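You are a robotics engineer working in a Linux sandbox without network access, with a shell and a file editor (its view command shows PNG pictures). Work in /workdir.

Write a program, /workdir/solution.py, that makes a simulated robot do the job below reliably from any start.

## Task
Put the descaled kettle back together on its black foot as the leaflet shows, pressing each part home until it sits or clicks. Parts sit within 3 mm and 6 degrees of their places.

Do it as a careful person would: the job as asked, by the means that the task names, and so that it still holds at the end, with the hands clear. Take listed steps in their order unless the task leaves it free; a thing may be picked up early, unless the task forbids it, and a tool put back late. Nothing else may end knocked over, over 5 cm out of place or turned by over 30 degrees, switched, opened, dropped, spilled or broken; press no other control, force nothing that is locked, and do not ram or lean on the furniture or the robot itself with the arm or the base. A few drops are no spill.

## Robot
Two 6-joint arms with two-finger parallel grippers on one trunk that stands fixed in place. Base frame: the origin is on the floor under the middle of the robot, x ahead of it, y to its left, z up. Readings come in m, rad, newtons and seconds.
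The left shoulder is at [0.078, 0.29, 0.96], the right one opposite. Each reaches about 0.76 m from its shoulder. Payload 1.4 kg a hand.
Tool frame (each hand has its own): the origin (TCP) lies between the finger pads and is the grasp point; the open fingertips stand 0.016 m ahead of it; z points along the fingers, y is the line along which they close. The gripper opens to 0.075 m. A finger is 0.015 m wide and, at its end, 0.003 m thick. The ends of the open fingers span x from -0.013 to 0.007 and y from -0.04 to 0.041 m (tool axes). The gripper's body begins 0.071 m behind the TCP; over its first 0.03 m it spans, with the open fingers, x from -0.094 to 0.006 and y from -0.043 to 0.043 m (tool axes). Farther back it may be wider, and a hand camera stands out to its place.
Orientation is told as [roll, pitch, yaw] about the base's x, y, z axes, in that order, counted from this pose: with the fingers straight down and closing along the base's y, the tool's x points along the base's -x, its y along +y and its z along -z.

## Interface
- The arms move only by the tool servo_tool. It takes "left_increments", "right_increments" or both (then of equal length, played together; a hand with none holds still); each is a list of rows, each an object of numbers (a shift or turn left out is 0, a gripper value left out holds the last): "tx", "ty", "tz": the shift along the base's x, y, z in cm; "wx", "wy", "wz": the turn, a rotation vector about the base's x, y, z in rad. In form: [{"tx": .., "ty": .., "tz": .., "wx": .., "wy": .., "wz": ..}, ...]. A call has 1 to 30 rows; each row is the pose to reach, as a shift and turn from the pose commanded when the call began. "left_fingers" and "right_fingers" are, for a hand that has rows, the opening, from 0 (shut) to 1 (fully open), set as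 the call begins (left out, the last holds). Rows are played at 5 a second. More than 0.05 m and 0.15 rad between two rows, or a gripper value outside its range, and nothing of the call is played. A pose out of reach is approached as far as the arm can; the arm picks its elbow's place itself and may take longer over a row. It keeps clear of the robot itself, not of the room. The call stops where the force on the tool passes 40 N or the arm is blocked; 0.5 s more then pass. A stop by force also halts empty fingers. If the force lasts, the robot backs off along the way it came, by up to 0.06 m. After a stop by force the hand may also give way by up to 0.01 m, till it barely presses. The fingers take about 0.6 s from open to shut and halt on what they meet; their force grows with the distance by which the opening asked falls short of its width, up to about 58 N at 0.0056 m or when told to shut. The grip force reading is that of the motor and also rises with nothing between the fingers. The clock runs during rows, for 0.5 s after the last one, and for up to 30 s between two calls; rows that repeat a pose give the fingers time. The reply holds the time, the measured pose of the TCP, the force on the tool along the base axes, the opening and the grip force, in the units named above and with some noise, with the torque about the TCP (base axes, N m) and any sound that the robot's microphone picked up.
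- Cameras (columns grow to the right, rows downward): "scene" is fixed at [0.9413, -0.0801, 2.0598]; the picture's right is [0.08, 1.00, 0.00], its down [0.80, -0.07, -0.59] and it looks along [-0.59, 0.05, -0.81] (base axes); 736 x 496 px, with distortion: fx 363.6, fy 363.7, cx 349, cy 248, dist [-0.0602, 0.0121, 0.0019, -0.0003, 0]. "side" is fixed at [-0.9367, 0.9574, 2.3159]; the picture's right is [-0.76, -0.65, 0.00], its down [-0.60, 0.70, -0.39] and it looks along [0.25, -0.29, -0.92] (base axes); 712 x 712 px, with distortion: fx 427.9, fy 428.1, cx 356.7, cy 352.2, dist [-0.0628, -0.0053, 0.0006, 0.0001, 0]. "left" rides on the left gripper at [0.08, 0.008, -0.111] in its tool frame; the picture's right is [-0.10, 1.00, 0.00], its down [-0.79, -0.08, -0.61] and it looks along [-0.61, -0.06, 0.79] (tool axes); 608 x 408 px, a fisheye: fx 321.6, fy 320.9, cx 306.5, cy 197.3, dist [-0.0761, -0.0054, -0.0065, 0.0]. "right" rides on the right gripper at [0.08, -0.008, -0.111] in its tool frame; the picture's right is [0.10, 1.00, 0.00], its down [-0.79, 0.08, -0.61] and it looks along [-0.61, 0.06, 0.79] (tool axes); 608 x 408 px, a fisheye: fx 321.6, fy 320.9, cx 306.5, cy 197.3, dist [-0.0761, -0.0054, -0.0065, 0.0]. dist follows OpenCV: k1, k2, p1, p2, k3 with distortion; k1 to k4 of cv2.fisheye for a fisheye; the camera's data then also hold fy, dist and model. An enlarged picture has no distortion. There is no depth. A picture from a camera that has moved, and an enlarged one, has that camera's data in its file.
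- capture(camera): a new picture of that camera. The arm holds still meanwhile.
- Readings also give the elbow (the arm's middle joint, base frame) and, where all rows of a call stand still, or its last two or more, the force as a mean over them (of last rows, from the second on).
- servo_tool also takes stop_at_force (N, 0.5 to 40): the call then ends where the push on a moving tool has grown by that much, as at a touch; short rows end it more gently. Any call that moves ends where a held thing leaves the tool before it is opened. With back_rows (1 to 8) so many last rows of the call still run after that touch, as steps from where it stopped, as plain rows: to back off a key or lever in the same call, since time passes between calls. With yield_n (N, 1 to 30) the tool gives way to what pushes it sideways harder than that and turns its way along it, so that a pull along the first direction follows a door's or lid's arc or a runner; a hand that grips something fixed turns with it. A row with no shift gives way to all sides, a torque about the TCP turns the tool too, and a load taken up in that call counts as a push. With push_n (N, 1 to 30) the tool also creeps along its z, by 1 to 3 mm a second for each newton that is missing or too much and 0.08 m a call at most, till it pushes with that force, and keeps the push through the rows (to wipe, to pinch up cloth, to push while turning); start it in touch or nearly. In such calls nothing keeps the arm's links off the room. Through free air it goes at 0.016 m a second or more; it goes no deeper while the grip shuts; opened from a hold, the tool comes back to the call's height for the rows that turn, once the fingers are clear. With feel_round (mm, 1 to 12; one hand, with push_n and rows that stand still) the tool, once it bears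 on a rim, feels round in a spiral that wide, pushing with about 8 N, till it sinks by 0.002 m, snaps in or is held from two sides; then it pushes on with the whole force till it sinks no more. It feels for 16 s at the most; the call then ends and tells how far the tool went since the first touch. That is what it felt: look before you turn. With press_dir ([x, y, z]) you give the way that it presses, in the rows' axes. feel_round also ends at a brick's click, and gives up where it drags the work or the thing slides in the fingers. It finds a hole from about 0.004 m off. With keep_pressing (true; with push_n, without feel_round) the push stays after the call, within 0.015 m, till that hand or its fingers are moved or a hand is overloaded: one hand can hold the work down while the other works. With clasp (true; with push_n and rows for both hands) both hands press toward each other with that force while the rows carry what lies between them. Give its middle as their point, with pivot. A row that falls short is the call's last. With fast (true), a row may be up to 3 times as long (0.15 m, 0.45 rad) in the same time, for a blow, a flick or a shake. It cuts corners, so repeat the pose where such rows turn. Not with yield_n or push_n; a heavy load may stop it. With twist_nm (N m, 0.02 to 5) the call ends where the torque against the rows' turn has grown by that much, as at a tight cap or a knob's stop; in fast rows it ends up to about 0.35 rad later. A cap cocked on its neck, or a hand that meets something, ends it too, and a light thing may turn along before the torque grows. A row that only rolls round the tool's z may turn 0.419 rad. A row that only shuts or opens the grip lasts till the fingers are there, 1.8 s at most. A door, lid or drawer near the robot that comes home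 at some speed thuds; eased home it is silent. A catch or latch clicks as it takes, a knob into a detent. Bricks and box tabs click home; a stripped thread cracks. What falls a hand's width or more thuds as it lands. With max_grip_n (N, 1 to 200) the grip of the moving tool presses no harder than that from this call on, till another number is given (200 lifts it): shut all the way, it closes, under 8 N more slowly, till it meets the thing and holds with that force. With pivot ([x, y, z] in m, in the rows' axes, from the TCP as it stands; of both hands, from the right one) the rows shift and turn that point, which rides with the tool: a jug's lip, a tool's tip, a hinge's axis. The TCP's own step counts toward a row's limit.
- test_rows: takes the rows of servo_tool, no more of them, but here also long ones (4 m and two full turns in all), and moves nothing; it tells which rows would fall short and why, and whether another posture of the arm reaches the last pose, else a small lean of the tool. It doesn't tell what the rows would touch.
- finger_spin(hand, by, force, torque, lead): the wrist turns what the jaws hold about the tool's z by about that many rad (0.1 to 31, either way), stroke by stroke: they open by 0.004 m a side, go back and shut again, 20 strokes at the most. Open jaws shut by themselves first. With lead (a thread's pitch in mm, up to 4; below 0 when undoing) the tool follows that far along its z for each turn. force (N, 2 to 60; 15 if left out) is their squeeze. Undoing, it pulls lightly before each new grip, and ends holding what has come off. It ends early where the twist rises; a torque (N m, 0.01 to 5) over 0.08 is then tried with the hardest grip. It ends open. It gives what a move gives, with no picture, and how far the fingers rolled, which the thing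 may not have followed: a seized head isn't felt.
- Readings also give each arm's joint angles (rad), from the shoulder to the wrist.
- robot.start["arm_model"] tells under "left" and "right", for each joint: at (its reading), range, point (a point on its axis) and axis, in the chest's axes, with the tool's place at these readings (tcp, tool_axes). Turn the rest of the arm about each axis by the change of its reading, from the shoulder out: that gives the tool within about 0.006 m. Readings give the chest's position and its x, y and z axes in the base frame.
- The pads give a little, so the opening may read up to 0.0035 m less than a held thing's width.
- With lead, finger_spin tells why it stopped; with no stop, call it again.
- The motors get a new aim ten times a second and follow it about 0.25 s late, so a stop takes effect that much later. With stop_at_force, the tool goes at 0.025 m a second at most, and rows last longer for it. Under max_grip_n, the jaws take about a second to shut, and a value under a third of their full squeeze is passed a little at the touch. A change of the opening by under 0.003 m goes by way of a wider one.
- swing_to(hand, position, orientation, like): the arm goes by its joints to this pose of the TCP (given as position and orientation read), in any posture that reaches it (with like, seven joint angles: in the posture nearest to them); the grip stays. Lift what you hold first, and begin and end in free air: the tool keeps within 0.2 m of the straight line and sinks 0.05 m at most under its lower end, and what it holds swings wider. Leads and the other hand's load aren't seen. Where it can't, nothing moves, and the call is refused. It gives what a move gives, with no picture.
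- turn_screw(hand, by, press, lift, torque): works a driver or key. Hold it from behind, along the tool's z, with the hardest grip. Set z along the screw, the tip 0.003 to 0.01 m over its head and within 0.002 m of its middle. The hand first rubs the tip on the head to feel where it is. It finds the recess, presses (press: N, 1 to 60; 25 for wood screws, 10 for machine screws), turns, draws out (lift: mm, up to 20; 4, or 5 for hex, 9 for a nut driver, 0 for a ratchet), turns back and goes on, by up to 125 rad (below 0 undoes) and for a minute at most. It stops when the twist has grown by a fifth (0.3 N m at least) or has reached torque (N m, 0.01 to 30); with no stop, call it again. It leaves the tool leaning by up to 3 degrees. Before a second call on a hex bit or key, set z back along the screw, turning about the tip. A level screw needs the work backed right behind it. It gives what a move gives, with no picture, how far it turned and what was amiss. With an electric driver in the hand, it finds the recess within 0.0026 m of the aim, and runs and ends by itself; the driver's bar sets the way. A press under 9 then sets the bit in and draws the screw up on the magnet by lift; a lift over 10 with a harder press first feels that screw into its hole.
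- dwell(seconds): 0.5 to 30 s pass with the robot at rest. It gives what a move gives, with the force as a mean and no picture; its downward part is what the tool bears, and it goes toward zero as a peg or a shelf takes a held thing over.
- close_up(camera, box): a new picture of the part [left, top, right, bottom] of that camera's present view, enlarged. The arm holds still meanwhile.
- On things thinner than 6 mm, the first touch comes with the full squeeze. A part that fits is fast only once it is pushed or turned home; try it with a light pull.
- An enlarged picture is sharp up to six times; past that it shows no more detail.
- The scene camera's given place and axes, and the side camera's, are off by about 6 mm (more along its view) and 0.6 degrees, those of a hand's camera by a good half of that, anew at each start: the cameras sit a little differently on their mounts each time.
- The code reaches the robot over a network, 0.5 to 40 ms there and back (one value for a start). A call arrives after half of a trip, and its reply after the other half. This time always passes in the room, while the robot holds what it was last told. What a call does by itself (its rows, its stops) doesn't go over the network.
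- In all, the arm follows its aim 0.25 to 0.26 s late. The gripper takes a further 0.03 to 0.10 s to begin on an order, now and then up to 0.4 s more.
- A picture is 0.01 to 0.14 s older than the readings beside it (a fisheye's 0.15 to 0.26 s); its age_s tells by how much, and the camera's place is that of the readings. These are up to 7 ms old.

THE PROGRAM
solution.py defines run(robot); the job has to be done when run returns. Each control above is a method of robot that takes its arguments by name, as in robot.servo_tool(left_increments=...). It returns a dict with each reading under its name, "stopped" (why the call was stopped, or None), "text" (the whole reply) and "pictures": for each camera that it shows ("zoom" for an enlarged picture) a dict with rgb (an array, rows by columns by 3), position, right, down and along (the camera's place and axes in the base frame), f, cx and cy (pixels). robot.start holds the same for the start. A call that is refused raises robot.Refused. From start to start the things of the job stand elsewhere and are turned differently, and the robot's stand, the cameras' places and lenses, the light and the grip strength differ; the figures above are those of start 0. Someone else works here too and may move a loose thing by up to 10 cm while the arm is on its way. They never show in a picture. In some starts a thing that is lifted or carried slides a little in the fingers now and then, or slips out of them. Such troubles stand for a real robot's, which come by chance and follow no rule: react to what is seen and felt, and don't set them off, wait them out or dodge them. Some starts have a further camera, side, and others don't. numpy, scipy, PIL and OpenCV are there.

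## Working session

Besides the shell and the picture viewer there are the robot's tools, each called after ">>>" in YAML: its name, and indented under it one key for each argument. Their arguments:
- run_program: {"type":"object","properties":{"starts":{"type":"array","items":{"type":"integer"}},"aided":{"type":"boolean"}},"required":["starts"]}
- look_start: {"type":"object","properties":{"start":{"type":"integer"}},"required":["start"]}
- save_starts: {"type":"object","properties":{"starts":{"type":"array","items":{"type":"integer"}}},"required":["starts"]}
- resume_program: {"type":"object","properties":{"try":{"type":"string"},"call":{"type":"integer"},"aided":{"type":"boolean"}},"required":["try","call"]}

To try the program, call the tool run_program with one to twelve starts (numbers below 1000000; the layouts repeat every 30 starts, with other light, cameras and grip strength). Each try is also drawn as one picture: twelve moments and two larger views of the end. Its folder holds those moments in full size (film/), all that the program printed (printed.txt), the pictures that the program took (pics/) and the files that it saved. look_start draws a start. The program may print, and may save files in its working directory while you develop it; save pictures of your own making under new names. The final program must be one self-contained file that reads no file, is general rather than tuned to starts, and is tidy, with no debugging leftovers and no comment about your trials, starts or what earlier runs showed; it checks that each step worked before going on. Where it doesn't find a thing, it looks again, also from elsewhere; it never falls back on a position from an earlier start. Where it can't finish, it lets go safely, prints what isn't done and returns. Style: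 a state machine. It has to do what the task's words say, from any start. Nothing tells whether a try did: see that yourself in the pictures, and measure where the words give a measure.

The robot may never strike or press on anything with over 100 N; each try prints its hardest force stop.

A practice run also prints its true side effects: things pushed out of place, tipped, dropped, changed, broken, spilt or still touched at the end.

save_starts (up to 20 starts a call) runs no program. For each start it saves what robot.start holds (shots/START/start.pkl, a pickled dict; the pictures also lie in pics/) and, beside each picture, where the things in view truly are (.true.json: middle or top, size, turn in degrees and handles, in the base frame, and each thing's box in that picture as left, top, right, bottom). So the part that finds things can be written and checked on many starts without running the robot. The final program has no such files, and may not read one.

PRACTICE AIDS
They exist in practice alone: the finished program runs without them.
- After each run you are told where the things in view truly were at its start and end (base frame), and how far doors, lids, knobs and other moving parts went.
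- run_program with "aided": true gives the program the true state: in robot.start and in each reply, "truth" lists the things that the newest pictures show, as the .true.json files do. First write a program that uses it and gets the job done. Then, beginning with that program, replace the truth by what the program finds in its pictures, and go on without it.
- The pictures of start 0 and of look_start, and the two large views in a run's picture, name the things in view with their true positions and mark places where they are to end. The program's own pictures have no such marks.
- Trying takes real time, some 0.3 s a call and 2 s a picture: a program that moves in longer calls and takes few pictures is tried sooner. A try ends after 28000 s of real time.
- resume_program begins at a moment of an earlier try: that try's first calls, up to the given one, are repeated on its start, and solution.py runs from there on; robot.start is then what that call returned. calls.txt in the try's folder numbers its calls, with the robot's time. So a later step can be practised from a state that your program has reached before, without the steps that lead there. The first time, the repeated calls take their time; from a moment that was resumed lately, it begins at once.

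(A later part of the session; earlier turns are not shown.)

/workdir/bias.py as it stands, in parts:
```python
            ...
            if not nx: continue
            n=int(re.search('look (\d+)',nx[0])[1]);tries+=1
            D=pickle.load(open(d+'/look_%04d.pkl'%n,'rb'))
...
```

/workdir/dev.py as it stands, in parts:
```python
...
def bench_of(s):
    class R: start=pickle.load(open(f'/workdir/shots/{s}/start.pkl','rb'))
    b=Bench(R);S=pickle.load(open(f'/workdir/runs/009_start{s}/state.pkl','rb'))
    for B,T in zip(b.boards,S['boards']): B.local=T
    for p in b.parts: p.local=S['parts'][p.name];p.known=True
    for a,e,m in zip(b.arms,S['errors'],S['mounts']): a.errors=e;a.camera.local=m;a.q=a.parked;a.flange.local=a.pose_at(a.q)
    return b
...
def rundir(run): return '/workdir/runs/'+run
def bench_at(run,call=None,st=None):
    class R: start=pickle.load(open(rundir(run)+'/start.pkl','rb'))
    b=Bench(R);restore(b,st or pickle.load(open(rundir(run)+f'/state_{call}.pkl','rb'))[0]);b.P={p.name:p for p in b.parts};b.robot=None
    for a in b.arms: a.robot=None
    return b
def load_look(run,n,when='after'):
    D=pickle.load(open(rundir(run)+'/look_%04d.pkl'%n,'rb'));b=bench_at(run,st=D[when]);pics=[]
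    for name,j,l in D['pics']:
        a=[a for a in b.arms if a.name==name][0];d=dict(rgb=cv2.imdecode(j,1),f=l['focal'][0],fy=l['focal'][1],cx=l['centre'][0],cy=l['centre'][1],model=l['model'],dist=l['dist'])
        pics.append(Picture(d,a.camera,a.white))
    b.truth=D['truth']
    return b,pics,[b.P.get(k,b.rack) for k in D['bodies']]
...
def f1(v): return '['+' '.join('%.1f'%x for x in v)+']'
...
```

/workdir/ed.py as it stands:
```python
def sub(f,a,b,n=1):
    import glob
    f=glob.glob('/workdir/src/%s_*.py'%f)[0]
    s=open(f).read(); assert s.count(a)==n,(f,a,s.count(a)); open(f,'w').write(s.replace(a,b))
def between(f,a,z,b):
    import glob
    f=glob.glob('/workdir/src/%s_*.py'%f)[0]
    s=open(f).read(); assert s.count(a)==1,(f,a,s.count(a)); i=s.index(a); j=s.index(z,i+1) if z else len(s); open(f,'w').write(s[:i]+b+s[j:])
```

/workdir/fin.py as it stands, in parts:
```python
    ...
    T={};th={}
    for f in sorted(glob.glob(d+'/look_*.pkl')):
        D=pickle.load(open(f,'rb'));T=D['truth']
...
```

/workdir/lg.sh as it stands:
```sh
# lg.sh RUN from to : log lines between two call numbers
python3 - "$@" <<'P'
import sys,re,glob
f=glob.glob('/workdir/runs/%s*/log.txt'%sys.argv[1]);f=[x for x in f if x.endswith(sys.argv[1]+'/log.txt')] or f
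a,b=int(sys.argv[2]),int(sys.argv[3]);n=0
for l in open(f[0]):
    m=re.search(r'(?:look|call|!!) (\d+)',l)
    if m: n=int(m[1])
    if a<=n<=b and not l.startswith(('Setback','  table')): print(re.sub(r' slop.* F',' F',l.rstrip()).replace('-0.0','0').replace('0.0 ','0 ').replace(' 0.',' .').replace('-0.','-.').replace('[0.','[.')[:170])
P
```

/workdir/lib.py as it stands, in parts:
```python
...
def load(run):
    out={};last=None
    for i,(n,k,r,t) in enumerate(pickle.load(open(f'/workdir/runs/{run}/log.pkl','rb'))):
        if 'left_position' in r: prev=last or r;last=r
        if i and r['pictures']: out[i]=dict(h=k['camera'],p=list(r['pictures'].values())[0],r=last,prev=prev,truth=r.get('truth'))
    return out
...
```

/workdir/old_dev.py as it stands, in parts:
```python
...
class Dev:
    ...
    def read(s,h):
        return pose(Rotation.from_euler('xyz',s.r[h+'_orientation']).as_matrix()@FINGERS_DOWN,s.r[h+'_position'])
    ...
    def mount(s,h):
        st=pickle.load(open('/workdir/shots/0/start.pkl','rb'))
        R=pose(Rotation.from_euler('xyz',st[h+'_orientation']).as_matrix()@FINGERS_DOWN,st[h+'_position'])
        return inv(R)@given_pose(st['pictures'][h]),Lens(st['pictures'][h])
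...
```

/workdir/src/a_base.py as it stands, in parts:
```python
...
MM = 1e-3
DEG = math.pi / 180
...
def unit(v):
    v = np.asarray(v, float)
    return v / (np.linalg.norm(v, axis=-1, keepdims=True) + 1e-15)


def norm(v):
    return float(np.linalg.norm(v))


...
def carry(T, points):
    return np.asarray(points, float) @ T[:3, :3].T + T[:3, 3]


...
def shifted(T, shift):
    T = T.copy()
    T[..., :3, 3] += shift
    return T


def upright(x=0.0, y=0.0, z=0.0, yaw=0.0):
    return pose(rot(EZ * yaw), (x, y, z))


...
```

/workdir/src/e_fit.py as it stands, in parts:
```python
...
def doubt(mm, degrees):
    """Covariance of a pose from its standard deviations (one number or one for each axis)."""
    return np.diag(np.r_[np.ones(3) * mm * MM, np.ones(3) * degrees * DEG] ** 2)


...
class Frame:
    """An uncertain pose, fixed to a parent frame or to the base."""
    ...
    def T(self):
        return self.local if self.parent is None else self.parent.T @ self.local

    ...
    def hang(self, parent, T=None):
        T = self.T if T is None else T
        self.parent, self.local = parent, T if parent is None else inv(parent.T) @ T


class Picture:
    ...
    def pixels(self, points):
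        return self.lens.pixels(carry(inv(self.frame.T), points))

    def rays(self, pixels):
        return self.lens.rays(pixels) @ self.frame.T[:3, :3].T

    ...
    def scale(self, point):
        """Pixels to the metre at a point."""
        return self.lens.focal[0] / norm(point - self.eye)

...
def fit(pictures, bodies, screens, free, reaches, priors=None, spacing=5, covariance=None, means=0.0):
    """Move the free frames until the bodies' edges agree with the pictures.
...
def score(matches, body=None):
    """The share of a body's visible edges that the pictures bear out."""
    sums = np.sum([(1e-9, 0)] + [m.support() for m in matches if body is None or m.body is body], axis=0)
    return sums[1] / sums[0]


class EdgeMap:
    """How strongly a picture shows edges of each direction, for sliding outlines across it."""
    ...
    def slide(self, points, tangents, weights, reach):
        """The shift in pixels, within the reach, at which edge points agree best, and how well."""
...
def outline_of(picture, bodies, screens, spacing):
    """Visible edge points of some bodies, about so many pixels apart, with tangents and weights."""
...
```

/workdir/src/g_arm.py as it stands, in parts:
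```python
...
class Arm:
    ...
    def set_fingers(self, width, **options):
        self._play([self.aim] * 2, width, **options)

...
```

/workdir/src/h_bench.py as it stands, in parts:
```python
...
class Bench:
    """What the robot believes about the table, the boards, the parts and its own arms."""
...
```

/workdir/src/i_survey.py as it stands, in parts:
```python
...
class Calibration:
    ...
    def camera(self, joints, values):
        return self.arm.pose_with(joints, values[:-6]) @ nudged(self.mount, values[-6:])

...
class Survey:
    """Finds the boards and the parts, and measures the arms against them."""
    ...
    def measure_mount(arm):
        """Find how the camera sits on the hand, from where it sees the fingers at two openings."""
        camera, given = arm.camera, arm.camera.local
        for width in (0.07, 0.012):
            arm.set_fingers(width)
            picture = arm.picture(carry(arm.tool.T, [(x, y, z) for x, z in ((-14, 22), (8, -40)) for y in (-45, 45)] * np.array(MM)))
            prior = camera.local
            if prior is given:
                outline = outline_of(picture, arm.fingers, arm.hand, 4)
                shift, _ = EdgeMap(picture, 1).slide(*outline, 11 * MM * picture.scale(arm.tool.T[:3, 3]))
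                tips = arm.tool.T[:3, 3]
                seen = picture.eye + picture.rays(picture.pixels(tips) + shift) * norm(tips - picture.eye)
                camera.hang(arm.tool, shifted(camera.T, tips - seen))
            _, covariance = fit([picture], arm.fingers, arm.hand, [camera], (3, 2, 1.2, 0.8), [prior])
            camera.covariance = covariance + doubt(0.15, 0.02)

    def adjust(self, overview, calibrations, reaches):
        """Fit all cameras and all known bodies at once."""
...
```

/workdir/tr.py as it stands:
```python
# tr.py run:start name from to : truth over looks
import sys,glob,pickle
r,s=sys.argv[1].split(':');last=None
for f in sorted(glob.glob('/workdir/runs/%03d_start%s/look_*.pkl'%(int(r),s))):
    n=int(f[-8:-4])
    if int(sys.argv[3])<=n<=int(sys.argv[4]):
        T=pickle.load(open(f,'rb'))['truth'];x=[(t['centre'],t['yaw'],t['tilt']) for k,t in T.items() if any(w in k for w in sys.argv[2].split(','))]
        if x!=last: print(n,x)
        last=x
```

View /tmp/a.png

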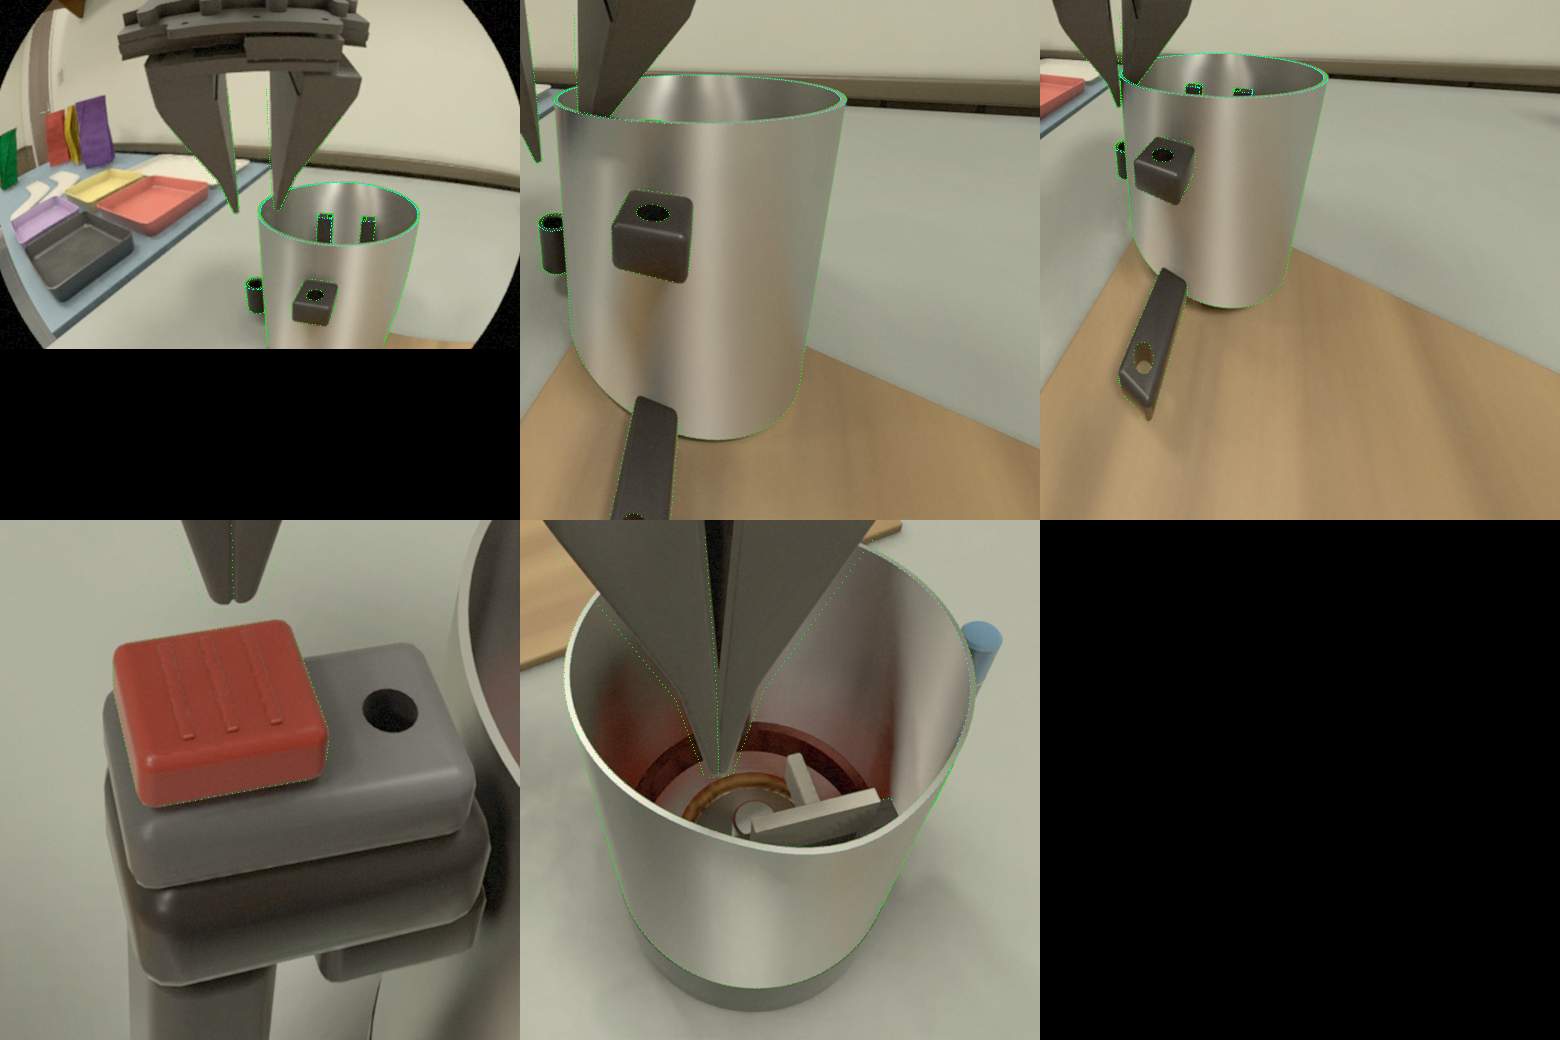

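```bash
cd /workdir && sed -n 135,231p src/i_survey.py; sed -n 1,12p runs/032_start69/calls.txt; ls runs/032_start69/pics | head -24 | tr '\n' ' '; sed -n 1,8p runs/032_start69/log.txt | cut -c1-200
```

```text
            if prior is given:
                outline = outline_of(picture, arm.fingers, arm.hand, 4)
                shift, _ = EdgeMap(picture, 1).slide(*outline, 11 * MM * picture.scale(arm.tool.T[:3, 3]))
                tips = arm.tool.T[:3, 3]
                seen = picture.eye + picture.rays(picture.pixels(tips) + shift) * norm(tips - picture.eye)
                camera.hang(arm.tool, shifted(camera.T, tips - seen))
            _, covariance = fit([picture], arm.fingers, arm.hand, [camera], (3, 2, 1.2, 0.8), [prior])
            camera.covariance = covariance + doubt(0.15, 0.02)

    def adjust(self, overview, calibrations, reaches):
        """Fit all cameras and all known bodies at once."""
        bench = self.bench
        pictures, priors, blocks = [overview], [self.scene.T], [self.scene.covariance]
        means = [np.zeros(6)]
        for calibration in calibrations:
            poses, A, covariance = calibration.linearise()
            pictures += [picture for picture, _ in calibration.views]
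            priors += poses
            means.append(-A @ calibration.values)
            blocks.append(covariance)
        bodies = bench.fixtures
        for board in bench.boards:
            priors.append(upright(*board.T[:2, 3], TABLE_TOP, heading(board.T)))
            blocks.append(doubt((20, 20, 0.05), (0.02, 0.02, 4)))
        for part in bench.known:
            rest = bench.rest_of(part.kind, part.T, 15)
            priors.append(part.T if rest is None else rest)
            blocks.append(doubt(8, 6) if rest is None else into(rest, doubt(8, (2.5, 2.5, 6))))
        fit(pictures, bodies, bodies, [picture.frame for picture in pictures] + bodies, reaches, priors, 8,
            linalg.block_diag(*blocks), np.concatenate(means + [np.zeros(6 * len(bodies))]))
        for calibration in calibrations:
            calibration.conclude()
        return pictures

    def search(self, part, scans, count, every_rest):
        """Look for a part in each scan, and try what turns up against all the pictures."""
        bench, pictures, best = self.bench, [scan.picture for scan in scans], (0.0, None)
        holder = HOLDERS.get(part.kind.name)

        def guesses():
            if holder:
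                yield bench.rack.T @ upright(*np.array([*holder[:2], BOARD[2]]) * MM)
            for rests, scan in itertools.product([part.kind.usual_rests] + [part.kind.rests] * every_rest, scans):
                yield from [T for _, T in scan.find(part.kind, rests, count)[:2]]

        for T in guesses():
            body = Frame(T, None, doubt(3, 4), part.shape)
            fit(pictures, [body], bench.fixtures, [body], (4, 2.5, 1.5, 1), spacing=3)
            if bench.may_lie(part.kind, body.middle):
                best = max(best, (verdict(pictures, body, bench.fixtures), body.T), key=lambda result: result[0])
            if best[0] > self.SURE:
                break
        return best

    def in_order(self):
        return sorted([part for part in self.bench.parts if not part.known], key=lambda part: self.ORDER.index(part.kind.name))

    def gather(self, scans, needed, count, every_rest=False):
        for part in self.in_order():
            worth, T = self.search(part, scans, count, every_rest)
            if worth > needed:
                part.hang(None, T)
                part.known = True
                settle_twins([scan.picture for scan in scans], part, self.bench.fixtures)

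    def run(self):
        bench = self.bench
        for arm in bench.arms:
            arm.sweep([arm.parked])
        overview = self.overview()
        scan = Scan(bench, overview)
        for board, side in zip(bench.boards, (-1, 1)):
            scan.find_board(board, side)
        self.adjust(overview, [], (5, 3, 2))
        self.gather([Scan(bench, overview)], self.SURE, 6)
        calibrations = []
        for arm in bench.arms:
            views = self.tour(arm)
            self.measure_mount(arm)
            arm.sweep([arm.parked])
            calibration = Calibration(arm)
            for _ in range(2):
                views = [view for view in views if not calibration.add(*view, bench.fixtures)]
            if len(calibration.views) < 3:
                raise Setback(f"the {arm.name} hand's pictures do not agree with the overview")
            calibrations.append(calibration)
        self.adjust(overview, calibrations, (6, 4, 3))
        pictures = self.adjust(overview, calibrations, (2, 1.5))
        self.scene.local = overview.frame.T
        for part in bench.known:
            part.known = verdict(pictures, part, bench.fixtures) > self.LIKELY
        if self.in_order():
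            scans = [Scan(bench, picture) for picture in pictures]
            self.gather(scans, self.SURE, 3)
            self.gather(scans, self.LIKELY, 3, every_rest=True)
        for part in bench.known:
            part.last_sight = part.middle, min(verdict([overview], part, bench.fixtures), 0.5)
1 5.6 s servo_tool
2 9.3 s servo_tool
3 9.3 s close_up
4 9.4 s close_up
5 9.4 s close_up
6 9.5 s close_up
7 9.5 s close_up
8 9.6 s close_up
9 9.6 s close_up
10 9.7 s close_up
11 9.7 s close_up
12 9.8 s close_up
000_left.json 000_left.png 000_right.json 000_right.png 000_scene.json 000_scene.png 000_side.json 000_side.png 004_zoom.json 004_zoom.png 005_zoom.json 005_zoom.png 006_zoom.json 006_zoom.png 007_zoom.json 007_zoom.png 008_zoom.json 008_zoom.png 009_zoom.json 009_zoom.png 010_zoom.json 010_zoom.png 011_zoom.json 011_zoom.png    [1] 
  search knob 1 0.35 (array([ 0.33, -0.12,  0.74]), array([0.01, 0.08, 1.  ])) call 12
  search control block 1 0.52 (array([ 0.32, -0.48,  0.74]), array([-0.01,  0.01,  1.  ])) call 12
  search control block 15 0.51 (array([ 0.32, -0.46,  0.75]), array([-0.  , -0.01,  1.  ])) call 52
== CHOOSE foot  call 52  t 96 cpu 39 MB 303
  table foot 74/50 bloc 58/50 ther 79/50 ther 48/50 plat 70/50 seal 90/50 jug 60/50 filt 56/50 hand 88/50 swit 74/50 cap 71/50 lens 53/50 lid 63/50 knob 85/50
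limescale filter r0.1[4/7 3/7] pinch [ 0.  0. 45.] pad [-2.  0.  2.] from [ 0.31 -0.06  0.74] to [ 0.37 -0.56  0.74] rise 22 call 54
  look 57 g0/3 0.82 0.31 0.75 0.64 free d [-0.2 0.0 -0.0] [0.4 -0.3 -0.2] slop [-1.2 -0.6 -0.1] F 1.1
```

```bash
cd /workdir && cat > mount.py <<'EOF'
exec(open('/workdir/dev.py').read())
from PIL import Image
def mount_pics(run):
    out={'left':[],'right':[]}
    for f in sorted(glob.glob(rundir(run)+'/pics/0[1-5][0-9]_zoom.json')):
        d=json.load(open(f))
        if d['position'][2]>1.5: continue
        n=int(f.split('/')[-1][:3])
        if n>53: continue
        d['rgb']=np.array(Image.open(f[:-4]+'png').convert('RGB'));d['n']=n
        out['left' if d['position'][1]>0 else 'right'].append(d)
    return out
if __name__=='__main__':
    P=mount_pics('032_start69');print({k:[(d['n'],d['f']) for d in v] for k,v in P.items()},[k for k in P['left'][0] if k!='rgb'])
EOF
python3 mount.py; grep -n -A22 "^def finger_shape\|^FINGER =" src/f_parts.py | cut -c1-200; du -sh runs; ls runs | cut -c1-3 | uniq -c | tail -8; ls runs/029_start40/pics | wc -l
```

```text
{'left': [(35, 618.6), (37, 609.5)], 'right': []} ['position', 'right', 'down', 'along', 'f', 'cx', 'cy', 'age_s', 'n']
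304:FINGER = np.array([(16, -6.4, 0, 3), (-11.4, -30.4, 0.4, 7.8), (-48.6, -63.8, 2.1, 23.3)])
305-FINGER_FRONT = 6
306-
307-
308:def finger_shape(side):
309-    sections = [[(x, side * y, min(z, 15.4)) for x in (FINGER_FRONT - 0.6, back + 0.6) for y in (inner + 0.6, outer - 0.6)]
310-                for z, back, inner, outer in FINGER]
311-    shape = Shape(1.2).hull("black", sections[0] + sections[1], 0.6).hull("black", sections[1] + sections[2], 0.6)
312-    shape.step = 6
313-    shape.box("black", (-90, FINGER_FRONT), (side * 2.1, side * 24), (-68, -50))
314-    return shape.keep_edges(lambda p, t: (p[:, 2] > 15) | ((np.abs(t[:, 2]) > 0.3) & (p[:, 2] > -48) & (p[:, 0] > -45))).finish()
315-
316-
317-def palm_shape():
318-    shape = Shape(4).box("black", (-88, -1), (-43, 43), (-86, -68)).rod("black", 28.5, -230, -86, (-44, 0))
319-    shape.box("black", (-90, -75), (-43, 43), (-68, -50))
320-    return shape.keep_edges(lambda p, t: (np.abs(t[:, 2]) > 0.3) & (np.abs(p[:, 2] + 128) < 13)).finish()
15G	runs
     10 025
     10 026
     11 027
     11 028
     11 029
      1 030
      1 031
     11 032
644
```

```bash
cd /workdir && ls runs/032_start69/pics | grep png | sed -n 14,50p | tr '\n' ' '; sed -n 26,53p runs/032_start69/calls.txt | tr '\n' ';'; cat runs/032_start69/pics/035_zoom.json; df -h /workdir | tail -1
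```

```text
013_zoom.png 016_left.png 018_left.png 021_left.png 023_left.png 027_left.png 030_left.png 032_left.png 035_zoom.png 037_zoom.png 041_right.png 044_right.png 046_right.png 049_right.png 053_right.png 056_right.png 058_right.png 061_zoom.png 063_zoom.png 066_zoom.png 068_zoom.png 072_right.png 075_zoom.png 081_zoom.png 085_zoom.png 091_right.png 092_zoom.png 093_zoom.png 097_right.png 1004_zoom.png 1006_zoom.png 100_zoom.png 1012_zoom.png 1014_zoom.png 1018_zoom.png 1020_zoom.png 1025_zoom.png 26 47.3 s servo_tool;27 47.3 s capture;28 48.5 s servo_tool;29 48.5 s close_up;30 49.9 s servo_tool;31 49.9 s close_up;32 54.5 s servo_tool;33 59.0 s servo_tool;34 59.0 s capture;35 62.5 s servo_tool;36 62.6 s capture;37 66.3 s servo_tool;38 66.4 s capture;39 68.9 s servo_tool;40 69.0 s capture;41 75.5 s servo_tool;42 79.9 s servo_tool;43 79.9 s capture;44 83.7 s servo_tool;45 83.7 s capture;46 88.3 s servo_tool;47 88.3 s capture;48 89.5 s servo_tool;49 89.5 s close_up;50 90.9 s servo_tool;51 90.9 s close_up;52 95.5 s servo_tool;53 125.5 s close_up;{"position": [0.2191, 0.1653, 1.0633], "right": [0.432, 0.9015, 0.0262], "down": [0.7677, -0.3829, 0.5139], "along": [0.4733, -0.2018, -0.8576], "f": 618.6, "cx": 295.5, "cy": 257.6, "age_s": 0.185}/dev/vda        252G   17G   65G  20% /
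```

```bash
cd /workdir && cat > mount.py <<'EOF'
exec(open('/workdir/dev.py').read())
from PIL import Image
import re as _re
def mount_pics(run):
    fs=sorted(glob.glob(rundir(run)+'/pics/*.json'),key=lambda f:int(f.split('/')[-1].split('_')[0]))[4:60]
    kinds=[f.split('_')[-1][:-5] for f in fs];out={}
    for name in ('left','right'):
        i=[k for k,x in enumerate(kinds) if x==name][6];out[name]=[]
        for f in fs[i+1:i+3]:
            d=json.load(open(f));d['rgb']=np.array(Image.open(f[:-4]+'png').convert('RGB'));out[name].append(d)
    return out
def pokes_of(run):
    res={'left':[],'right':[]};n=0;st=''
    for l in open(rundir(run)+'/log.txt'):
        if l.startswith('=='): st=l.split()[1];grip=False
        m=_re.match(r'  look (\d+)',l)
        if m: n=int(m[1]);grip=False
        if l.startswith('  grip'): grip=True
        m=_re.match(r'  bear (\d+): Fz \S+ short \[(.*)\]',l)
        if m and st in('PRESS',) and not grip and 4<=int(m[1])<=8:
            D=pickle.load(open(rundir(run)+'/look_%04d.pkl'%n,'rb'))
            res[D['pics'][0][0]].append(float(m[2].split()[2])+.17*int(m[1]))
    return res
U=np.repeat([MM,DEG],3)
def remount(run,name,pics,widths=(.07,.012)):
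    b=Bench(type('R',(),dict(start=pickle.load(open(rundir(run)+'/start.pkl','rb')))));a=[a for a in b.arms if a.name==name][0];given=a.camera.local
    it=iter(pics);wi=iter(widths);P=[]
    def sf(w):
        w=next(wi)
        for f,s in zip(a.fingers,(1,-1)): f.local=upright(y=s*w/2)
    def pic(p): P.append(Picture(next(it),a.camera,a.white));return P[-1]
    a.set_fingers=sf;a.picture=pic;Survey.measure_mount(a)
    return a,given,P
if __name__=='__main__':
  for run in sorted(os.listdir('/workdir/runs')):
    if run[:3] not in sys.argv[1:]: continue
    P=mount_pics(run);K=pokes_of(run)
    st=sorted(glob.glob(rundir(run)+'/look_*.pkl'))[0];b=bench_at(run,st=pickle.load(open(st,'rb'))['after'])
    for a0 in b.arms:
        a,given,_=remount(run,a0.name,P[a0.name]);tip=np.array([0,0,.0165])
        d=lambda T:norm(T[:3,3]-tip)/MM
        print(run,a0.name[0],'dist run %.1f nominal-width %.1f'%(d(a0.camera.local)-d(given),d(a.camera.local)-d(given)),'pokes',f1(K[a0.name][:9]))
EOF
python3 mount.py 032 029
```

```text
029_start35 l dist run 7.6 nominal-width 7.4 pokes [-1.0 -0.5]
029_start35 r dist run 4.1 nominal-width 4.0 pokes [1.4 0.8 -0.7 0.4 1.1 -1.4 1.7]
029_start40 l dist run 2.9 nominal-width 2.7 pokes [0.8 0.1]
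029_start40 r dist run 3.8 nominal-width 3.7 pokes [-0.5 0.2 2.7 -0.9 1.4 -0.4 -0.3 0.1]
029_start41 l dist run 4.5 nominal-width 4.3 pokes [0.5]
029_start41 r dist run -0.3 nominal-width -0.4 pokes [0.2 -0.6 -1.6 -1.3 0.1]
029_start42 l dist run -3.0 nominal-width -2.9 pokes [-0.3]
029_start42 r dist run 3.9 nominal-width 4.0 pokes [0.4 -0.2 0.8 0.5 -1.2 -0.9 1.2]
029_start43 l dist run -2.6 nominal-width -2.6 pokes [-0.4 0.2 -0.2]
029_start43 r dist run -1.4 nominal-width -1.4 pokes [0.6 -0.2 -0.1 0.9]
029_start44 l dist run 5.4 nominal-width 5.1 pokes [0.1 -0.4]
029_start44 r dist run 4.7 nominal-width 4.2 pokes [0.4 0.1 -0.7 -0.2 -0.0 0.2 1.2]
029_start45 l dist run 6.6 nominal-width 6.8 pokes [0.1 -0.2 -0.8 -0.0 1.0]
029_start45 r dist run 0.7 nominal-width 0.9 pokes [1.2 0.5 1.3 1.0]
029_start46 l dist run -4.0 nominal-width -4.0 pokes [-0.3 0.4]
029_start46 r dist run -1.3 nominal-width -1.3 pokes [-0.0 -0.3 0.1 -0.5 0.8 0.2]
029_start47 l dist run -1.0 nominal-width -1.2 pokes [0.4]
029_start47 r dist run 0.2 nominal-width 0.3 pokes [0.4 -1.1 0.2 -1.8 -0.9 -0.9 -0.5 0.4 0.6]
029_start48 l dist run -4.9 nominal-width -5.0 pokes [0.3]
029_start48 r dist run 3.3 nominal-width 3.2 pokes [0.7 1.1 1.1 0.6 0.4 0.6 -0.1 1.2 1.7]
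029_start49 l dist run 5.5 nominal-width 5.2 pokes [0.2 -0.7 0.2]
029_start49 r dist run -2.1 nominal-width -2.2 pokes [0.1 -0.2 -0.4 -1.1 0.1]
032_start41 l dist run 4.5 nominal-width 4.3 pokes [-0.2]
032_start41 r dist run -0.3 nominal-width -0.4 pokes [0.4 -1.3 0.1 -0.0 1.7 3.5]
032_start60 l dist run 2.8 nominal-width 2.7 pokes [-0.5]
032_start60 r dist run 0.2 nominal-width 0.1 pokes [-0.2 -0.3 -0.6 -3.1 -0.9 -2.1 -0.1 1.1]
032_start61 l dist run -5.2 nominal-width -5.4 pokes [-0.6]
032_start61 r dist run -6.2 nominal-width -6.3 pokes [0.8 -0.3 0.5 -0.0 -0.4 1.7 -0.9 0.7]
032_start62 l dist run 4.7 nominal-width 4.7 pokes [-0.5 1.0 0.5]
032_start62 r dist run -2.6 nominal-width -2.5 pokes [0.6 0.2 -1.2 -0.1 -0.2 2.1 0.6]
032_start63 l dist run 5.9 nominal-width 5.8 pokes [-0.1 -0.1]
032_start63 r dist run -0.5 nominal-width 0.1 pokes [-5.1 -6.6 -5.3 -6.3 -3.8 -4.3 -1.4]
032_start64 l dist run -2.7 nominal-width -3.0 pokes [-0.9 -0.4 -2.0]
032_start64 r dist run -1.2 nominal-width -1.6 pokes [0.9 0.7 0.6 1.7 1.1]
032_start65 l dist run -1.1 nominal-width -1.2 pokes [1.0]
032_start65 r dist run -5.6 nominal-width -5.7 pokes [0.7 0.8 0.3 0.3 0.7 -1.0 -1.0]
032_start66 l dist run 0.4 nominal-width 0.1 pokes []
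032_start66 r dist run 2.2 nominal-width 1.8 pokes []
032_start67 l dist run -2.4 nominal-width -2.2 pokes [0.1]
032_start67 r dist run 1.8 nominal-width 2.2 pokes [-0.1 0.3 -0.2 0.1 -0.2 -0.5 -0.8 -0.0 1.5]
032_start68 l dist run 0.9 nominal-width 0.6 pokes [-1.1]
032_start68 r dist run 1.0 nominal-width 0.8 pokes [0.5 0.5 0.2 -1.7 -0.3 -0.8 0.7 0.3]
032_start69 l dist run -2.0 nominal-width -1.6 pokes [-5.2]
032_start69 r dist run 4.7 nominal-width 4.5 pokes [0.3 0.2 0.5 0.3 0.8 0.3 0.4 1.3 1.2]
```

```bash
cd /workdir && cat > /tmp/e1.py <<'EOF'
from ed import *
between('i', '''    @staticmethod
    def measure_mount(arm):''', '''    def adjust(self''', '''    @staticmethod
    def measure_mount(arm):
        """Find how the camera sits on the hand, from where it sees the fingers at three openings."""
        camera, given, views, results = arm.camera, (arm.camera.local, arm.camera.covariance), [], []
        for width in (0.012, 0.04, 0.07):
            arm.set_fingers(width)
            picture = arm.picture(carry(arm.tool.T, [(x, y, z) for x, z in ((-14, 22), (8, -40)) for y in (-45, 45)] * np.array(MM)))
            views.append((picture, [Frame(piece.local, arm.tool, shape=piece.shape) for piece in arm.hand]))
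        tips = arm.tool.T[:3, 3]
        for depth in np.arange(-12, 13, 4) * MM:
            camera.local, camera.covariance = shifted(given[0], unit(given[0][:3, 3]) * depth), given[1]
            picture, hand = views[0]
            shift, _ = EdgeMap(picture, 1).slide(*outline_of(picture, hand[:2], hand, 4), 13 * MM * picture.scale(tips))
            seen = picture.eye + picture.rays(picture.pixels(tips) + shift) * norm(tips - picture.eye)
            camera.hang(arm.tool, shifted(camera.T, tips - seen))
            worth = 0.0
            for picture, hand in views:
                prior = given[0] if picture is views[0][0] else camera.local
                matches, covariance = fit([picture], hand[:2], hand, [camera], (3, 2, 1.2, 0.8), [prior])
                camera.covariance = covariance + doubt(0.15, 0.02)
                worth += score(matches)
            results.append((worth, camera.local, camera.covariance))
        DBG.append([(round(w,2), round(norm(T[:3,3]-(0,0,.0165))/MM-norm(given[0][:3,3]-(0,0,.0165))/MM,1)) for w,T,_ in results])
        _, camera.local, camera.covariance = max(results, key=lambda result: result[0])

''')
EOF
cp src/i_survey.py /tmp/i_old.py; PYTHONPATH=. python3 /tmp/e1.py && sed -i 's/for width in (0.012, 0.04, 0.07):/for width in (0.012, 0.07):/' src/i_survey.py && cat > /tmp/t3.py <<'EOF'
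__name__='x'
exec(open('/workdir/mount.py').read())
DBG=[]
for run in sorted(os.listdir('/workdir/runs')):
    if run[:3] not in sys.argv[1:]: continue
    P=mount_pics(run)
    for name in P:
        t=time.time();a,given,_=remount(run,name,P[name][::-1],(.012,.07))
        print(run,name[0],' '.join('%.2f/%.1f'%x for x in DBG[-1]),'%.1fs'%(time.time()-t))
EOF
python3 /tmp/t3.py 032
```

```text
032_start41 l 1.67/4.2 1.67/4.2 1.67/4.2 1.67/4.2 1.67/4.2 1.67/4.2 1.67/4.2 1.7s
032_start41 r 1.69/-0.4 1.68/-0.4 1.68/-0.4 1.68/-0.4 1.68/-0.4 1.68/-0.4 1.68/-0.4 0.5s
032_start60 l 1.64/2.6 1.64/2.6 1.64/2.6 1.64/2.6 1.64/2.6 1.64/2.6 1.64/2.6 0.6s
032_start60 r 1.71/0.1 1.71/0.1 1.71/0.1 1.71/0.1 1.71/0.1 1.71/0.1 1.71/0.1 0.6s
032_start61 l 1.70/-5.4 1.70/-5.4 1.70/-5.4 1.70/-5.4 1.70/-5.4 1.70/-5.4 1.70/-5.4 0.6s
032_start61 r 1.75/-6.2 1.74/-6.2 1.71/-6.3 1.71/-6.3 1.71/-6.3 1.71/-6.3 1.71/-6.3 0.6s
032_start62 l 1.80/4.8 1.81/4.8 1.80/4.8 1.80/4.8 1.80/4.8 1.80/4.8 1.80/4.8 0.6s
032_start62 r 1.58/-2.4 1.58/-2.4 1.58/-2.4 1.58/-2.4 1.58/-2.4 1.58/-2.4 1.58/-2.4 0.5s
032_start63 l 1.69/5.7 1.69/5.7 1.69/5.7 1.69/5.7 1.69/5.7 1.69/5.7 1.69/5.7 0.5s
032_start63 r 1.61/-6.4 1.61/-6.4 1.61/-6.4 1.61/-6.4 1.61/-6.4 1.61/-6.4 1.61/-6.4 0.5s
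032_start64 l 1.65/-3.0 1.64/-3.0 1.65/-3.0 1.65/-3.0 1.65/-3.0 1.65/-3.0 1.65/-3.0 0.5s
032_start64 r 1.67/-1.6 1.67/-1.6 1.67/-1.6 1.67/-1.6 1.67/-1.6 1.67/-1.6 1.67/-1.6 0.5s
032_start65 l 1.72/-1.2 1.72/-1.2 1.72/-1.2 1.72/-1.2 1.72/-1.2 1.72/-1.2 1.72/-1.2 0.5s
032_start65 r 1.67/-5.7 1.67/-5.7 1.67/-5.7 1.67/-5.7 1.67/-5.7 1.67/-5.7 1.67/-5.7 0.5s
032_start66 l 1.67/0.3 1.67/0.3 1.67/0.3 1.67/0.3 1.67/0.3 1.67/0.3 1.67/0.3 0.6s
032_start66 r 1.65/1.7 1.65/1.7 1.65/1.8 1.65/1.8 1.65/1.8 1.65/1.8 1.65/1.8 0.6s
032_start67 l 1.80/-2.3 1.80/-2.3 1.80/-2.3 1.80/-2.3 1.80/-2.3 1.80/-2.3 1.80/-2.3 1.1s
032_start67 r 1.74/2.2 1.74/2.2 1.74/2.2 1.74/2.2 1.74/2.2 1.74/2.2 1.74/2.2 0.5s
032_start68 l 1.65/0.6 1.65/0.6 1.65/0.6 1.65/0.6 1.65/0.6 1.65/0.6 1.65/0.6 0.5s
032_start68 r 1.63/0.7 1.63/0.7 1.63/0.7 1.63/0.7 1.63/0.7 1.63/0.7 1.63/0.7 0.5s
032_start69 l 1.63/-9.2 1.63/-9.2 1.63/-9.2 1.63/-9.2 1.63/-9.2 1.63/-9.2 1.63/-9.2 0.5s
032_start69 r 1.64/4.7 1.63/4.7 1.64/4.7 1.64/4.7 1.63/4.7 1.64/4.7 1.63/4.7 0.5s
```

```bash
cd /workdir && cp /tmp/i_old.py src/i_survey.py && cat > /tmp/e1.py <<'EOF'
from ed import *
sub('i','for width in (0.07, 0.012):','for width in (0.012, 0.04, 0.07):')
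sub('i','from where it sees the fingers at two openings','from where it sees the fingers as they open')
EOF
PYTHONPATH=. python3 /tmp/e1.py; sh lg.sh 032_start66 245 330
```

```text
second thermostat r2.2[17/7 57/4] pinch [ .   .  15.5] pad [ .  . 11.] from [ .35 -.15  .75] to [ .4  03  .76] rise 16 call 246
  look 249 g0/3 .70 .24 .30 .00 free d [.4 -2.7 -.1] [2.2 1.1 -.7] F .3
  look 253 g0/2 .58 free d [-.2 .1 .2] [.5 .3 .2] F 1.1
  grip 17.7 force 32
  look 259 g0/3 .54 held d [1.7 .3 -1.3] [-.3 3.5 .2] F -2.7
== PUT_IN second thermostat  call 259  t 483 cpu 75 MB 298
  look 265 g2/3 .59 .70 .54 held d [.2 -1.7 1.6] [4.0 9.8 1.4] MISS [2.8 -.5 18.2] [1.3 9.3 0] F 1.0
  look 265 g4/11 .66 .71 .54 held d [0 -.2 1.3] [-3.9 10.7 -1.5] MISS [3.3 -.1 19.1] [1.8 9.8 0] F 1.0
!! 265 the second thermostat has slid in the fingers < put_in bring _see _check_hold
== RECOVER second thermostat  call 265  t 505 cpu 79 MB 298
== CHOOSE second thermostat  call 268  t 518 cpu 79 MB 298
second thermostat r0.3[None 4/7] pinch [ 1.17 13.73 19.27] pad [ .  . -.] from [ .4  03  .78] to [ .36 -.16  .75] rise 22 call 268
  look 272 g0/3 .52 held d [.6 .3 -.3] [2.3 -.6 .3] F 2.5
  look 272 g0/7 .52 held d [.6 .3 -.3] [2.3 -.6 .3] F 2.5
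  bear 1: Fz 4.2 short [-2.0 -.1 .0]
  look 279 g0/3 .56 .60 .69 .83 free d [-2.3 -.9 .1] [-.2 -.3 .2] F -1.9
== CHOOSE second thermostat  call 279  t 560 cpu 97 MB 298
second thermostat r2.3[28/7 45/4] pinch [ .   .  15.5] pad [ .  . 11.] from [ .36 -.16  .75] to [ .4  03  .76] rise 16 call 282
  look 284 g0/3 .45 .67 .74 .71 free d [-.3 .3 -.1] [-.7 -.6 -1.0] F 1.2
  look 284 g0/7 .45 .67 .74 .71 free d [-.3 .3 -.1] [-.7 -.6 -1.0] F 1.2
  look 284 g7/11 .76 .67 .74 .71 free d [1.4 -1.3 2.1] [-19.2 -5.1 1.1] F 1.2
!! 284 the second thermostat lies otherwise than was thought < take take _check_place
== RECOVER second thermostat  call 284  t 565 cpu 100 MB 298
== CHOOSE second thermostat  call 286  t 577 cpu 100 MB 298
second thermostat r4.0[33/7 57/4] pinch [ .   .  15.5] pad [ .   .  13.7] from [ .36 -.16  .75] to [ .4  03  .76] rise 18 call 289
  look 292 g0/3 .72 .73 .75 .69 free d [.2 -.1 -.1] [-.5 -.6 -.3] F 2.1
  look 295 g0/2 .80 free d [-.7 .1 .3] [.1 .1 -.4] F 1.4
  grip 17.7 force 31
  look 301 g0/3 .72 held d [.8 .2 -1.3] [-.2 .6 .0] F -2.4
  look 301 g0/7 .72 held d [.8 .2 -1.3] [-.2 .6 .0] F -2.4
== PUT_IN second thermostat  call 301  t 603 cpu 104 MB 298
   [302] heard: thud, thud | stopped in row 29 (right hand): the held thing left the tool; the commanded pose is now the measured one
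!! 302 the right arm was stopped: stopped in row 29 (right hand): the held thing left the tool; the commanded pose is now the measured one < put_in bring reach travel swe
== RECOVER second thermostat  call 302  t 610 cpu 104 MB 298
  look 308 g0/2 .52 .04 .60 .60 free d [0 0 .0] [0 0 .0] F 1.0
  look 308 g0/3 .01 free d [-.2 .5 .0] [0 0 0] F 1.0
  look 308 g4/7 .18 free d [-67.4 66.9 .1] [0 0 -8.5] F 1.0
  look 308 g4/11 .18 free d [-67.4 66.9 .1] [0 0 -8.5] F 1.0
  look 311 g0/2 .58 .70 .44 .23 free d [0 0 .0] [0 0 .0] F .8
  look 311 g0/3 .01 free d [-1.0 .7 -.1] [0 0 .3] F .8
  look 311 g3/7 .17 free d [16.8 -59.1 .0] [0 0 -28.5] F .8
  look 311 g10/11 .22 free d [20.9 -54.7 1.6] [84.7 86.8 8.4] F .8
  search second thermostat 2 .00 False call 311
  search second thermostat 1 .00 False call 324
  look 327 g0/2 .65 .96 .44 .38 free d [0 0 .0] [0 0 .0] F -1.9
  look 330 g0/2 .51 .98 .42 .21 free d [0 0 .0] [0 0 .0] F -.7
```

```bash
cd /workdir && cat src/j_room.py; grep -n "^ZONE\|^STAND\|^TABLE" src/*.py; cat > /tmp/t4.py <<'EOF'
exec(open('/workdir/dev.py').read())
for n in (301,302):
    b=bench_at('032_start66',n);a=b.arms[1];print(n,a.tool.T[:3,3],a.tool.T[:3,2],a.q)
D=pickle.load(open(rundir('032_start66')+'/look_0327.pkl','rb'));print({k:v for k,v in D['truth'].items() if 'therm' in k or 'table' in k})
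EOF
python3 /tmp/t4.py; python3 tr.py 32:66 therm 295 490;  grep -c "left the tool" runs/0{26,27,28,29,32}*/log.txt | grep -v ":0"
```

```text
# ------------------------------------------------------ clearance and routes

ROUGH_HAND = np.vstack([PALM_BALLS[:16:5] + (0, 0, 0, 0.02), PALM_BALLS[3:13:3] + (0, 0, 0, 0.02), PALM_BALLS[16:],
                        np.array([(x, y, z, r) for y in (-42, 0, 42) for x, z, r in ((-3, 0, 22), (-18, -35, 32), (-62, -52, 32))]) * MM])


def load_balls(shape, local):
    """Spheres on the skin of a part that rides with the tool."""
    points = carry(local, shape.skin[shape.skin_rank < 160 / len(shape.skin)])
    return np.column_stack([points, np.full(len(points), 0.06 * shape.radius)])


class Room:
    """All that one arm has to keep clear of, as it stands now."""

    WALL = -0.32
    LEAFLET_SLOPE = 0.35
    FAR = 0.016

    def __init__(self, bench, arm, bodies=None, partner=None):
        """By default it holds the parts that are in no hand, and the other arm where it is."""
        self.bench, self.arm = bench, arm
        self.bodies = bench.lying if bodies is None else bodies
        holders = bench.rack.shape.skin[bench.rack.shape.skin[:, 2] > (BOARD[2] + 1) * MM]
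        points = np.vstack([carry(bench.rack.T, holders)] + [carry(body.T, body.shape.bulk) for body in self.bodies])
        self.fine = cKDTree(points)
        self.coarse = cKDTree(points[np.unique(np.round(points / 0.007), axis=0, return_index=True)[1]])
        other = bench.other(arm)
        centres, radii = other.balls(np.array([other.q] if partner is None else partner), ROUGH_HAND)
        stands = [each.chain.points[0] * (1, 1, 0) + EZ * z for each in bench.arms for z in (0.88, 0.94)]
        trunk = [(-0.03, 0, z) for z in np.arange(0.9, 1.4, 0.07)]
        self.centres = np.vstack([centres.reshape(-1, 3), trunk, stands])
        self.radii = np.r_[np.tile(radii, len(centres)) + bench.elbow_room, [0.07] * len(trunk), [0.06] * len(stands)]
        self.movers = len(self.radii) - len(stands) - len(trunk)

    def gaps(self, centres, radii, far=FAR):
        """The least free distance about each set of spheres, told only up to some way off."""
        gaps = centres[..., 2] - self.bench.ground(centres, 0.7 * radii + MM)
        small = radii < 0.008
        for tree, group in ((self.fine, small), (self.coarse, ~small)):
            if group.any():
                near = tree.query(centres[..., group, :], distance_upper_bound=radii[group].max() + far)[0]
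                gaps[..., group] = np.minimum(gaps[..., group], near)
        x, y, z = np.moveaxis(carry(inv(self.bench.rack.T), centres), -1, 0)
        leaflet = np.maximum(Bench.LEAFLET_CORNER[0] + self.LEAFLET_SLOPE * z - x, y - Bench.LEAFLET_CORNER[1])
        return np.minimum((np.minimum(gaps, np.minimum(y - self.WALL, leaflet)) - radii).min(-1), far)

    def clearance(self, q, riders, far=FAR):
        """The same for the whole arm in some postures, with spheres that ride with its tool."""
        centres, radii = self.arm.balls(q, riders)
        large = np.flatnonzero((radii > 0.012) | (np.arange(len(radii)) % 6 == 0))
        apart = np.linalg.norm(centres[..., large, None, :] - self.centres, axis=-1) - self.radii - radii[large, None]
        apart[..., large >= len(riders), self.movers:] = far
        slab = np.linalg.norm(np.maximum(centres[..., ::2] - np.multiply(STAND, MM), 0), axis=-1) - radii - 0.01
        return np.min([self.gaps(centres, radii, far), apart.min((-1, -2)), slab.min(-1)], axis=0)

    def _ways(self, start, end, first, last):
        """Lists of postures from one to another, by ever higher and wider detours."""
        arm = self.arm
        levels = [0] + [level for level in np.arange(0.80, 1.12, 0.025) if level > min(first[2], last[2])]
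        detours = [(max(level - first[2], 0) + max(level - last[2], 0) + (0 if aside is None else 0.02 + abs(aside)), level, aside)
                   for level in levels for aside in (None, 0, -0.06, 0.06, -0.12, 0.12)]
        for _, level, aside in sorted(detours, key=lambda detour: detour[0]):
            rise, sink = (arm.displaced(q, EZ * max(level - place[2], 0)) for q, place in ((start, first), (end, last)))
            corners = [rise] if level > first[2] else []
            if aside is not None:
                middle = (rise + sink) / 2
                corners.append(arm.displaced(middle, np.array([aside, 0, max(level - arm.pose_at(middle)[2, 3], 0)])))
            yield corners + ([sink] if level > last[2] else []) + [end]

    def _passage(self, start, end, riders):
        """Postures that lead from one to another: as low as is safe, and with no load over the open jug."""
        arm = self.arm
        first, last = (arm.pose_at(q)[:3, 3] for q in (start, end))
        at_ends = np.clip(self.clearance(np.array([start, end]), riders), (-0.02, -MM), 6 * MM) - 1.5 * MM
        open_tops = [body.T[:2, 3] for body in self.bodies if arm.held and body.kind.name == "jug"
                     and min(norm(body.T[:2, 3] - place[:2]) for place in (first, last)) > 0.06]
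        best = (np.inf, None)
        for number, corners in enumerate(self._ways(start, end, first, last)):
            if best[0] <= 0.15 * MM * number:
                break
            path = np.vstack([np.linspace(a, b, 2 + int(arm.distance(a, b) / 0.009)) for a, b in zip([start, *corners], corners)])
            places = arm.pose_at(path)[:, :2, 3]
            away = np.linalg.norm(places[:, None] - (first[:2], last[:2]), axis=2)
            free = self.clearance(path, riders)
            if (free >= np.minimum((at_ends + 0.03 * away).min(1), 5 * MM)).all():
                lack = (np.minimum((at_ends + 0.15 * away).min(1), 0.013) - free).clip(0).max()
                over = sum((np.linalg.norm(places - top, axis=1) < np.minimum(0.06 + 0.2 * away.min(1), 0.08)).any() for top in open_tops)
                best = min(best, (lack + (0.15 * number + 6 * over) * MM, corners), key=lambda route: route[0])
        return best[1]

    def _way_out(self, q, riders):
        """Postures that lead by short straight steps from a tight place to where there is more room."""
        arm, corners = self.arm, [q]
        ways = [unit(np.array(way, float)) for way in itertools.product((-1, 0, 1), (-1, 0, 1), (0, 1)) if any(way)]
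        for _ in range(4):
            T, here = arm.pose_at(corners[-1]), self.clearance(corners[-1], riders, 0.04)
            joints, margins = arm.solve(np.array([[shifted(T, way * step * MM) for step in (5, 10, 15, 20)] for way in [-T[:3, 2]] + ways]))
            free = np.where(margins > 0.03, self.clearance(joints, riders, 0.04), -1)
            gains = np.where(free.min(1) > min(here - MM, 5 * MM), free[:, -1] - here, 0)
            if gains.max() > MM:
                corners.append(joints[gains.argmax(), -1])
        return corners

    def route(self, end, riders):
        """Postures that lead the arm to another one; failing a plain way, out of tight places first, and then by a high stop."""
        arm = self.arm
        passage = self._passage(arm.q, end, riders)
        if passage or self.clearance(end, riders) < -2.5 * MM:
            return passage
        leaving, arriving = (self._way_out(q, riders) for q in (arm.q, end))
        passage = self._passage(leaving[-1], arriving[-1], riders)
        for stop in [arm.posture(x, y, 1.06, 0, 30) for x in (0.3, 0.42) for y in (0.3, 0.15, 0, -0.15)]:
            halves = passage or [self._passage(a, b, riders) for a, b in ((leaving[-1], stop), (stop, arriving[-1]))]
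            passage = passage or all(halves) and halves[0] + halves[1]
        return leaving[1:] + passage + arriving[-2::-1] if passage else None
src/a_base.py:20:TABLE_TOP = 0.74
src/h_bench.py:5:ZONE = np.array([(0.16, 0.78), (-0.72, 0.68)])
src/h_bench.py:7:STAND = (170, 860)
301 [ 0.34 -0.14  0.78] [ 0.4  -0.39 -0.83] [ 0.93  0.64  2.14  0.46  2.15 -1.43]
302 [ 0.35 -0.1   0.84] [ 0.67 -0.22 -0.71] [ 0.93  0.44  2.1   0.31  2.29 -0.23]
{'thermostat': {'name': 'thermostat', 'centre': [0.327, -0.242, 0.009], 'size': [0.019, 0.019, 0.018], 'yaw': 158.0, 'tilt': 74, 'foot_top_z': [-0.006, 0.025]}}
295 [([0.357, -0.149, 0.75], -133.0, 90)]
301 [([0.356, -0.151, 0.772], -134.0, 91)]
308 [([0.327, -0.242, 0.009], 158.0, 74)]
runs/028_start18/log.txt:3
runs/028_start31/log.txt:3
runs/028_start32/log.txt:3
runs/032_start64/log.txt:3
runs/032_start66/log.txt:3
runs/032_start68/log.txt:3
```

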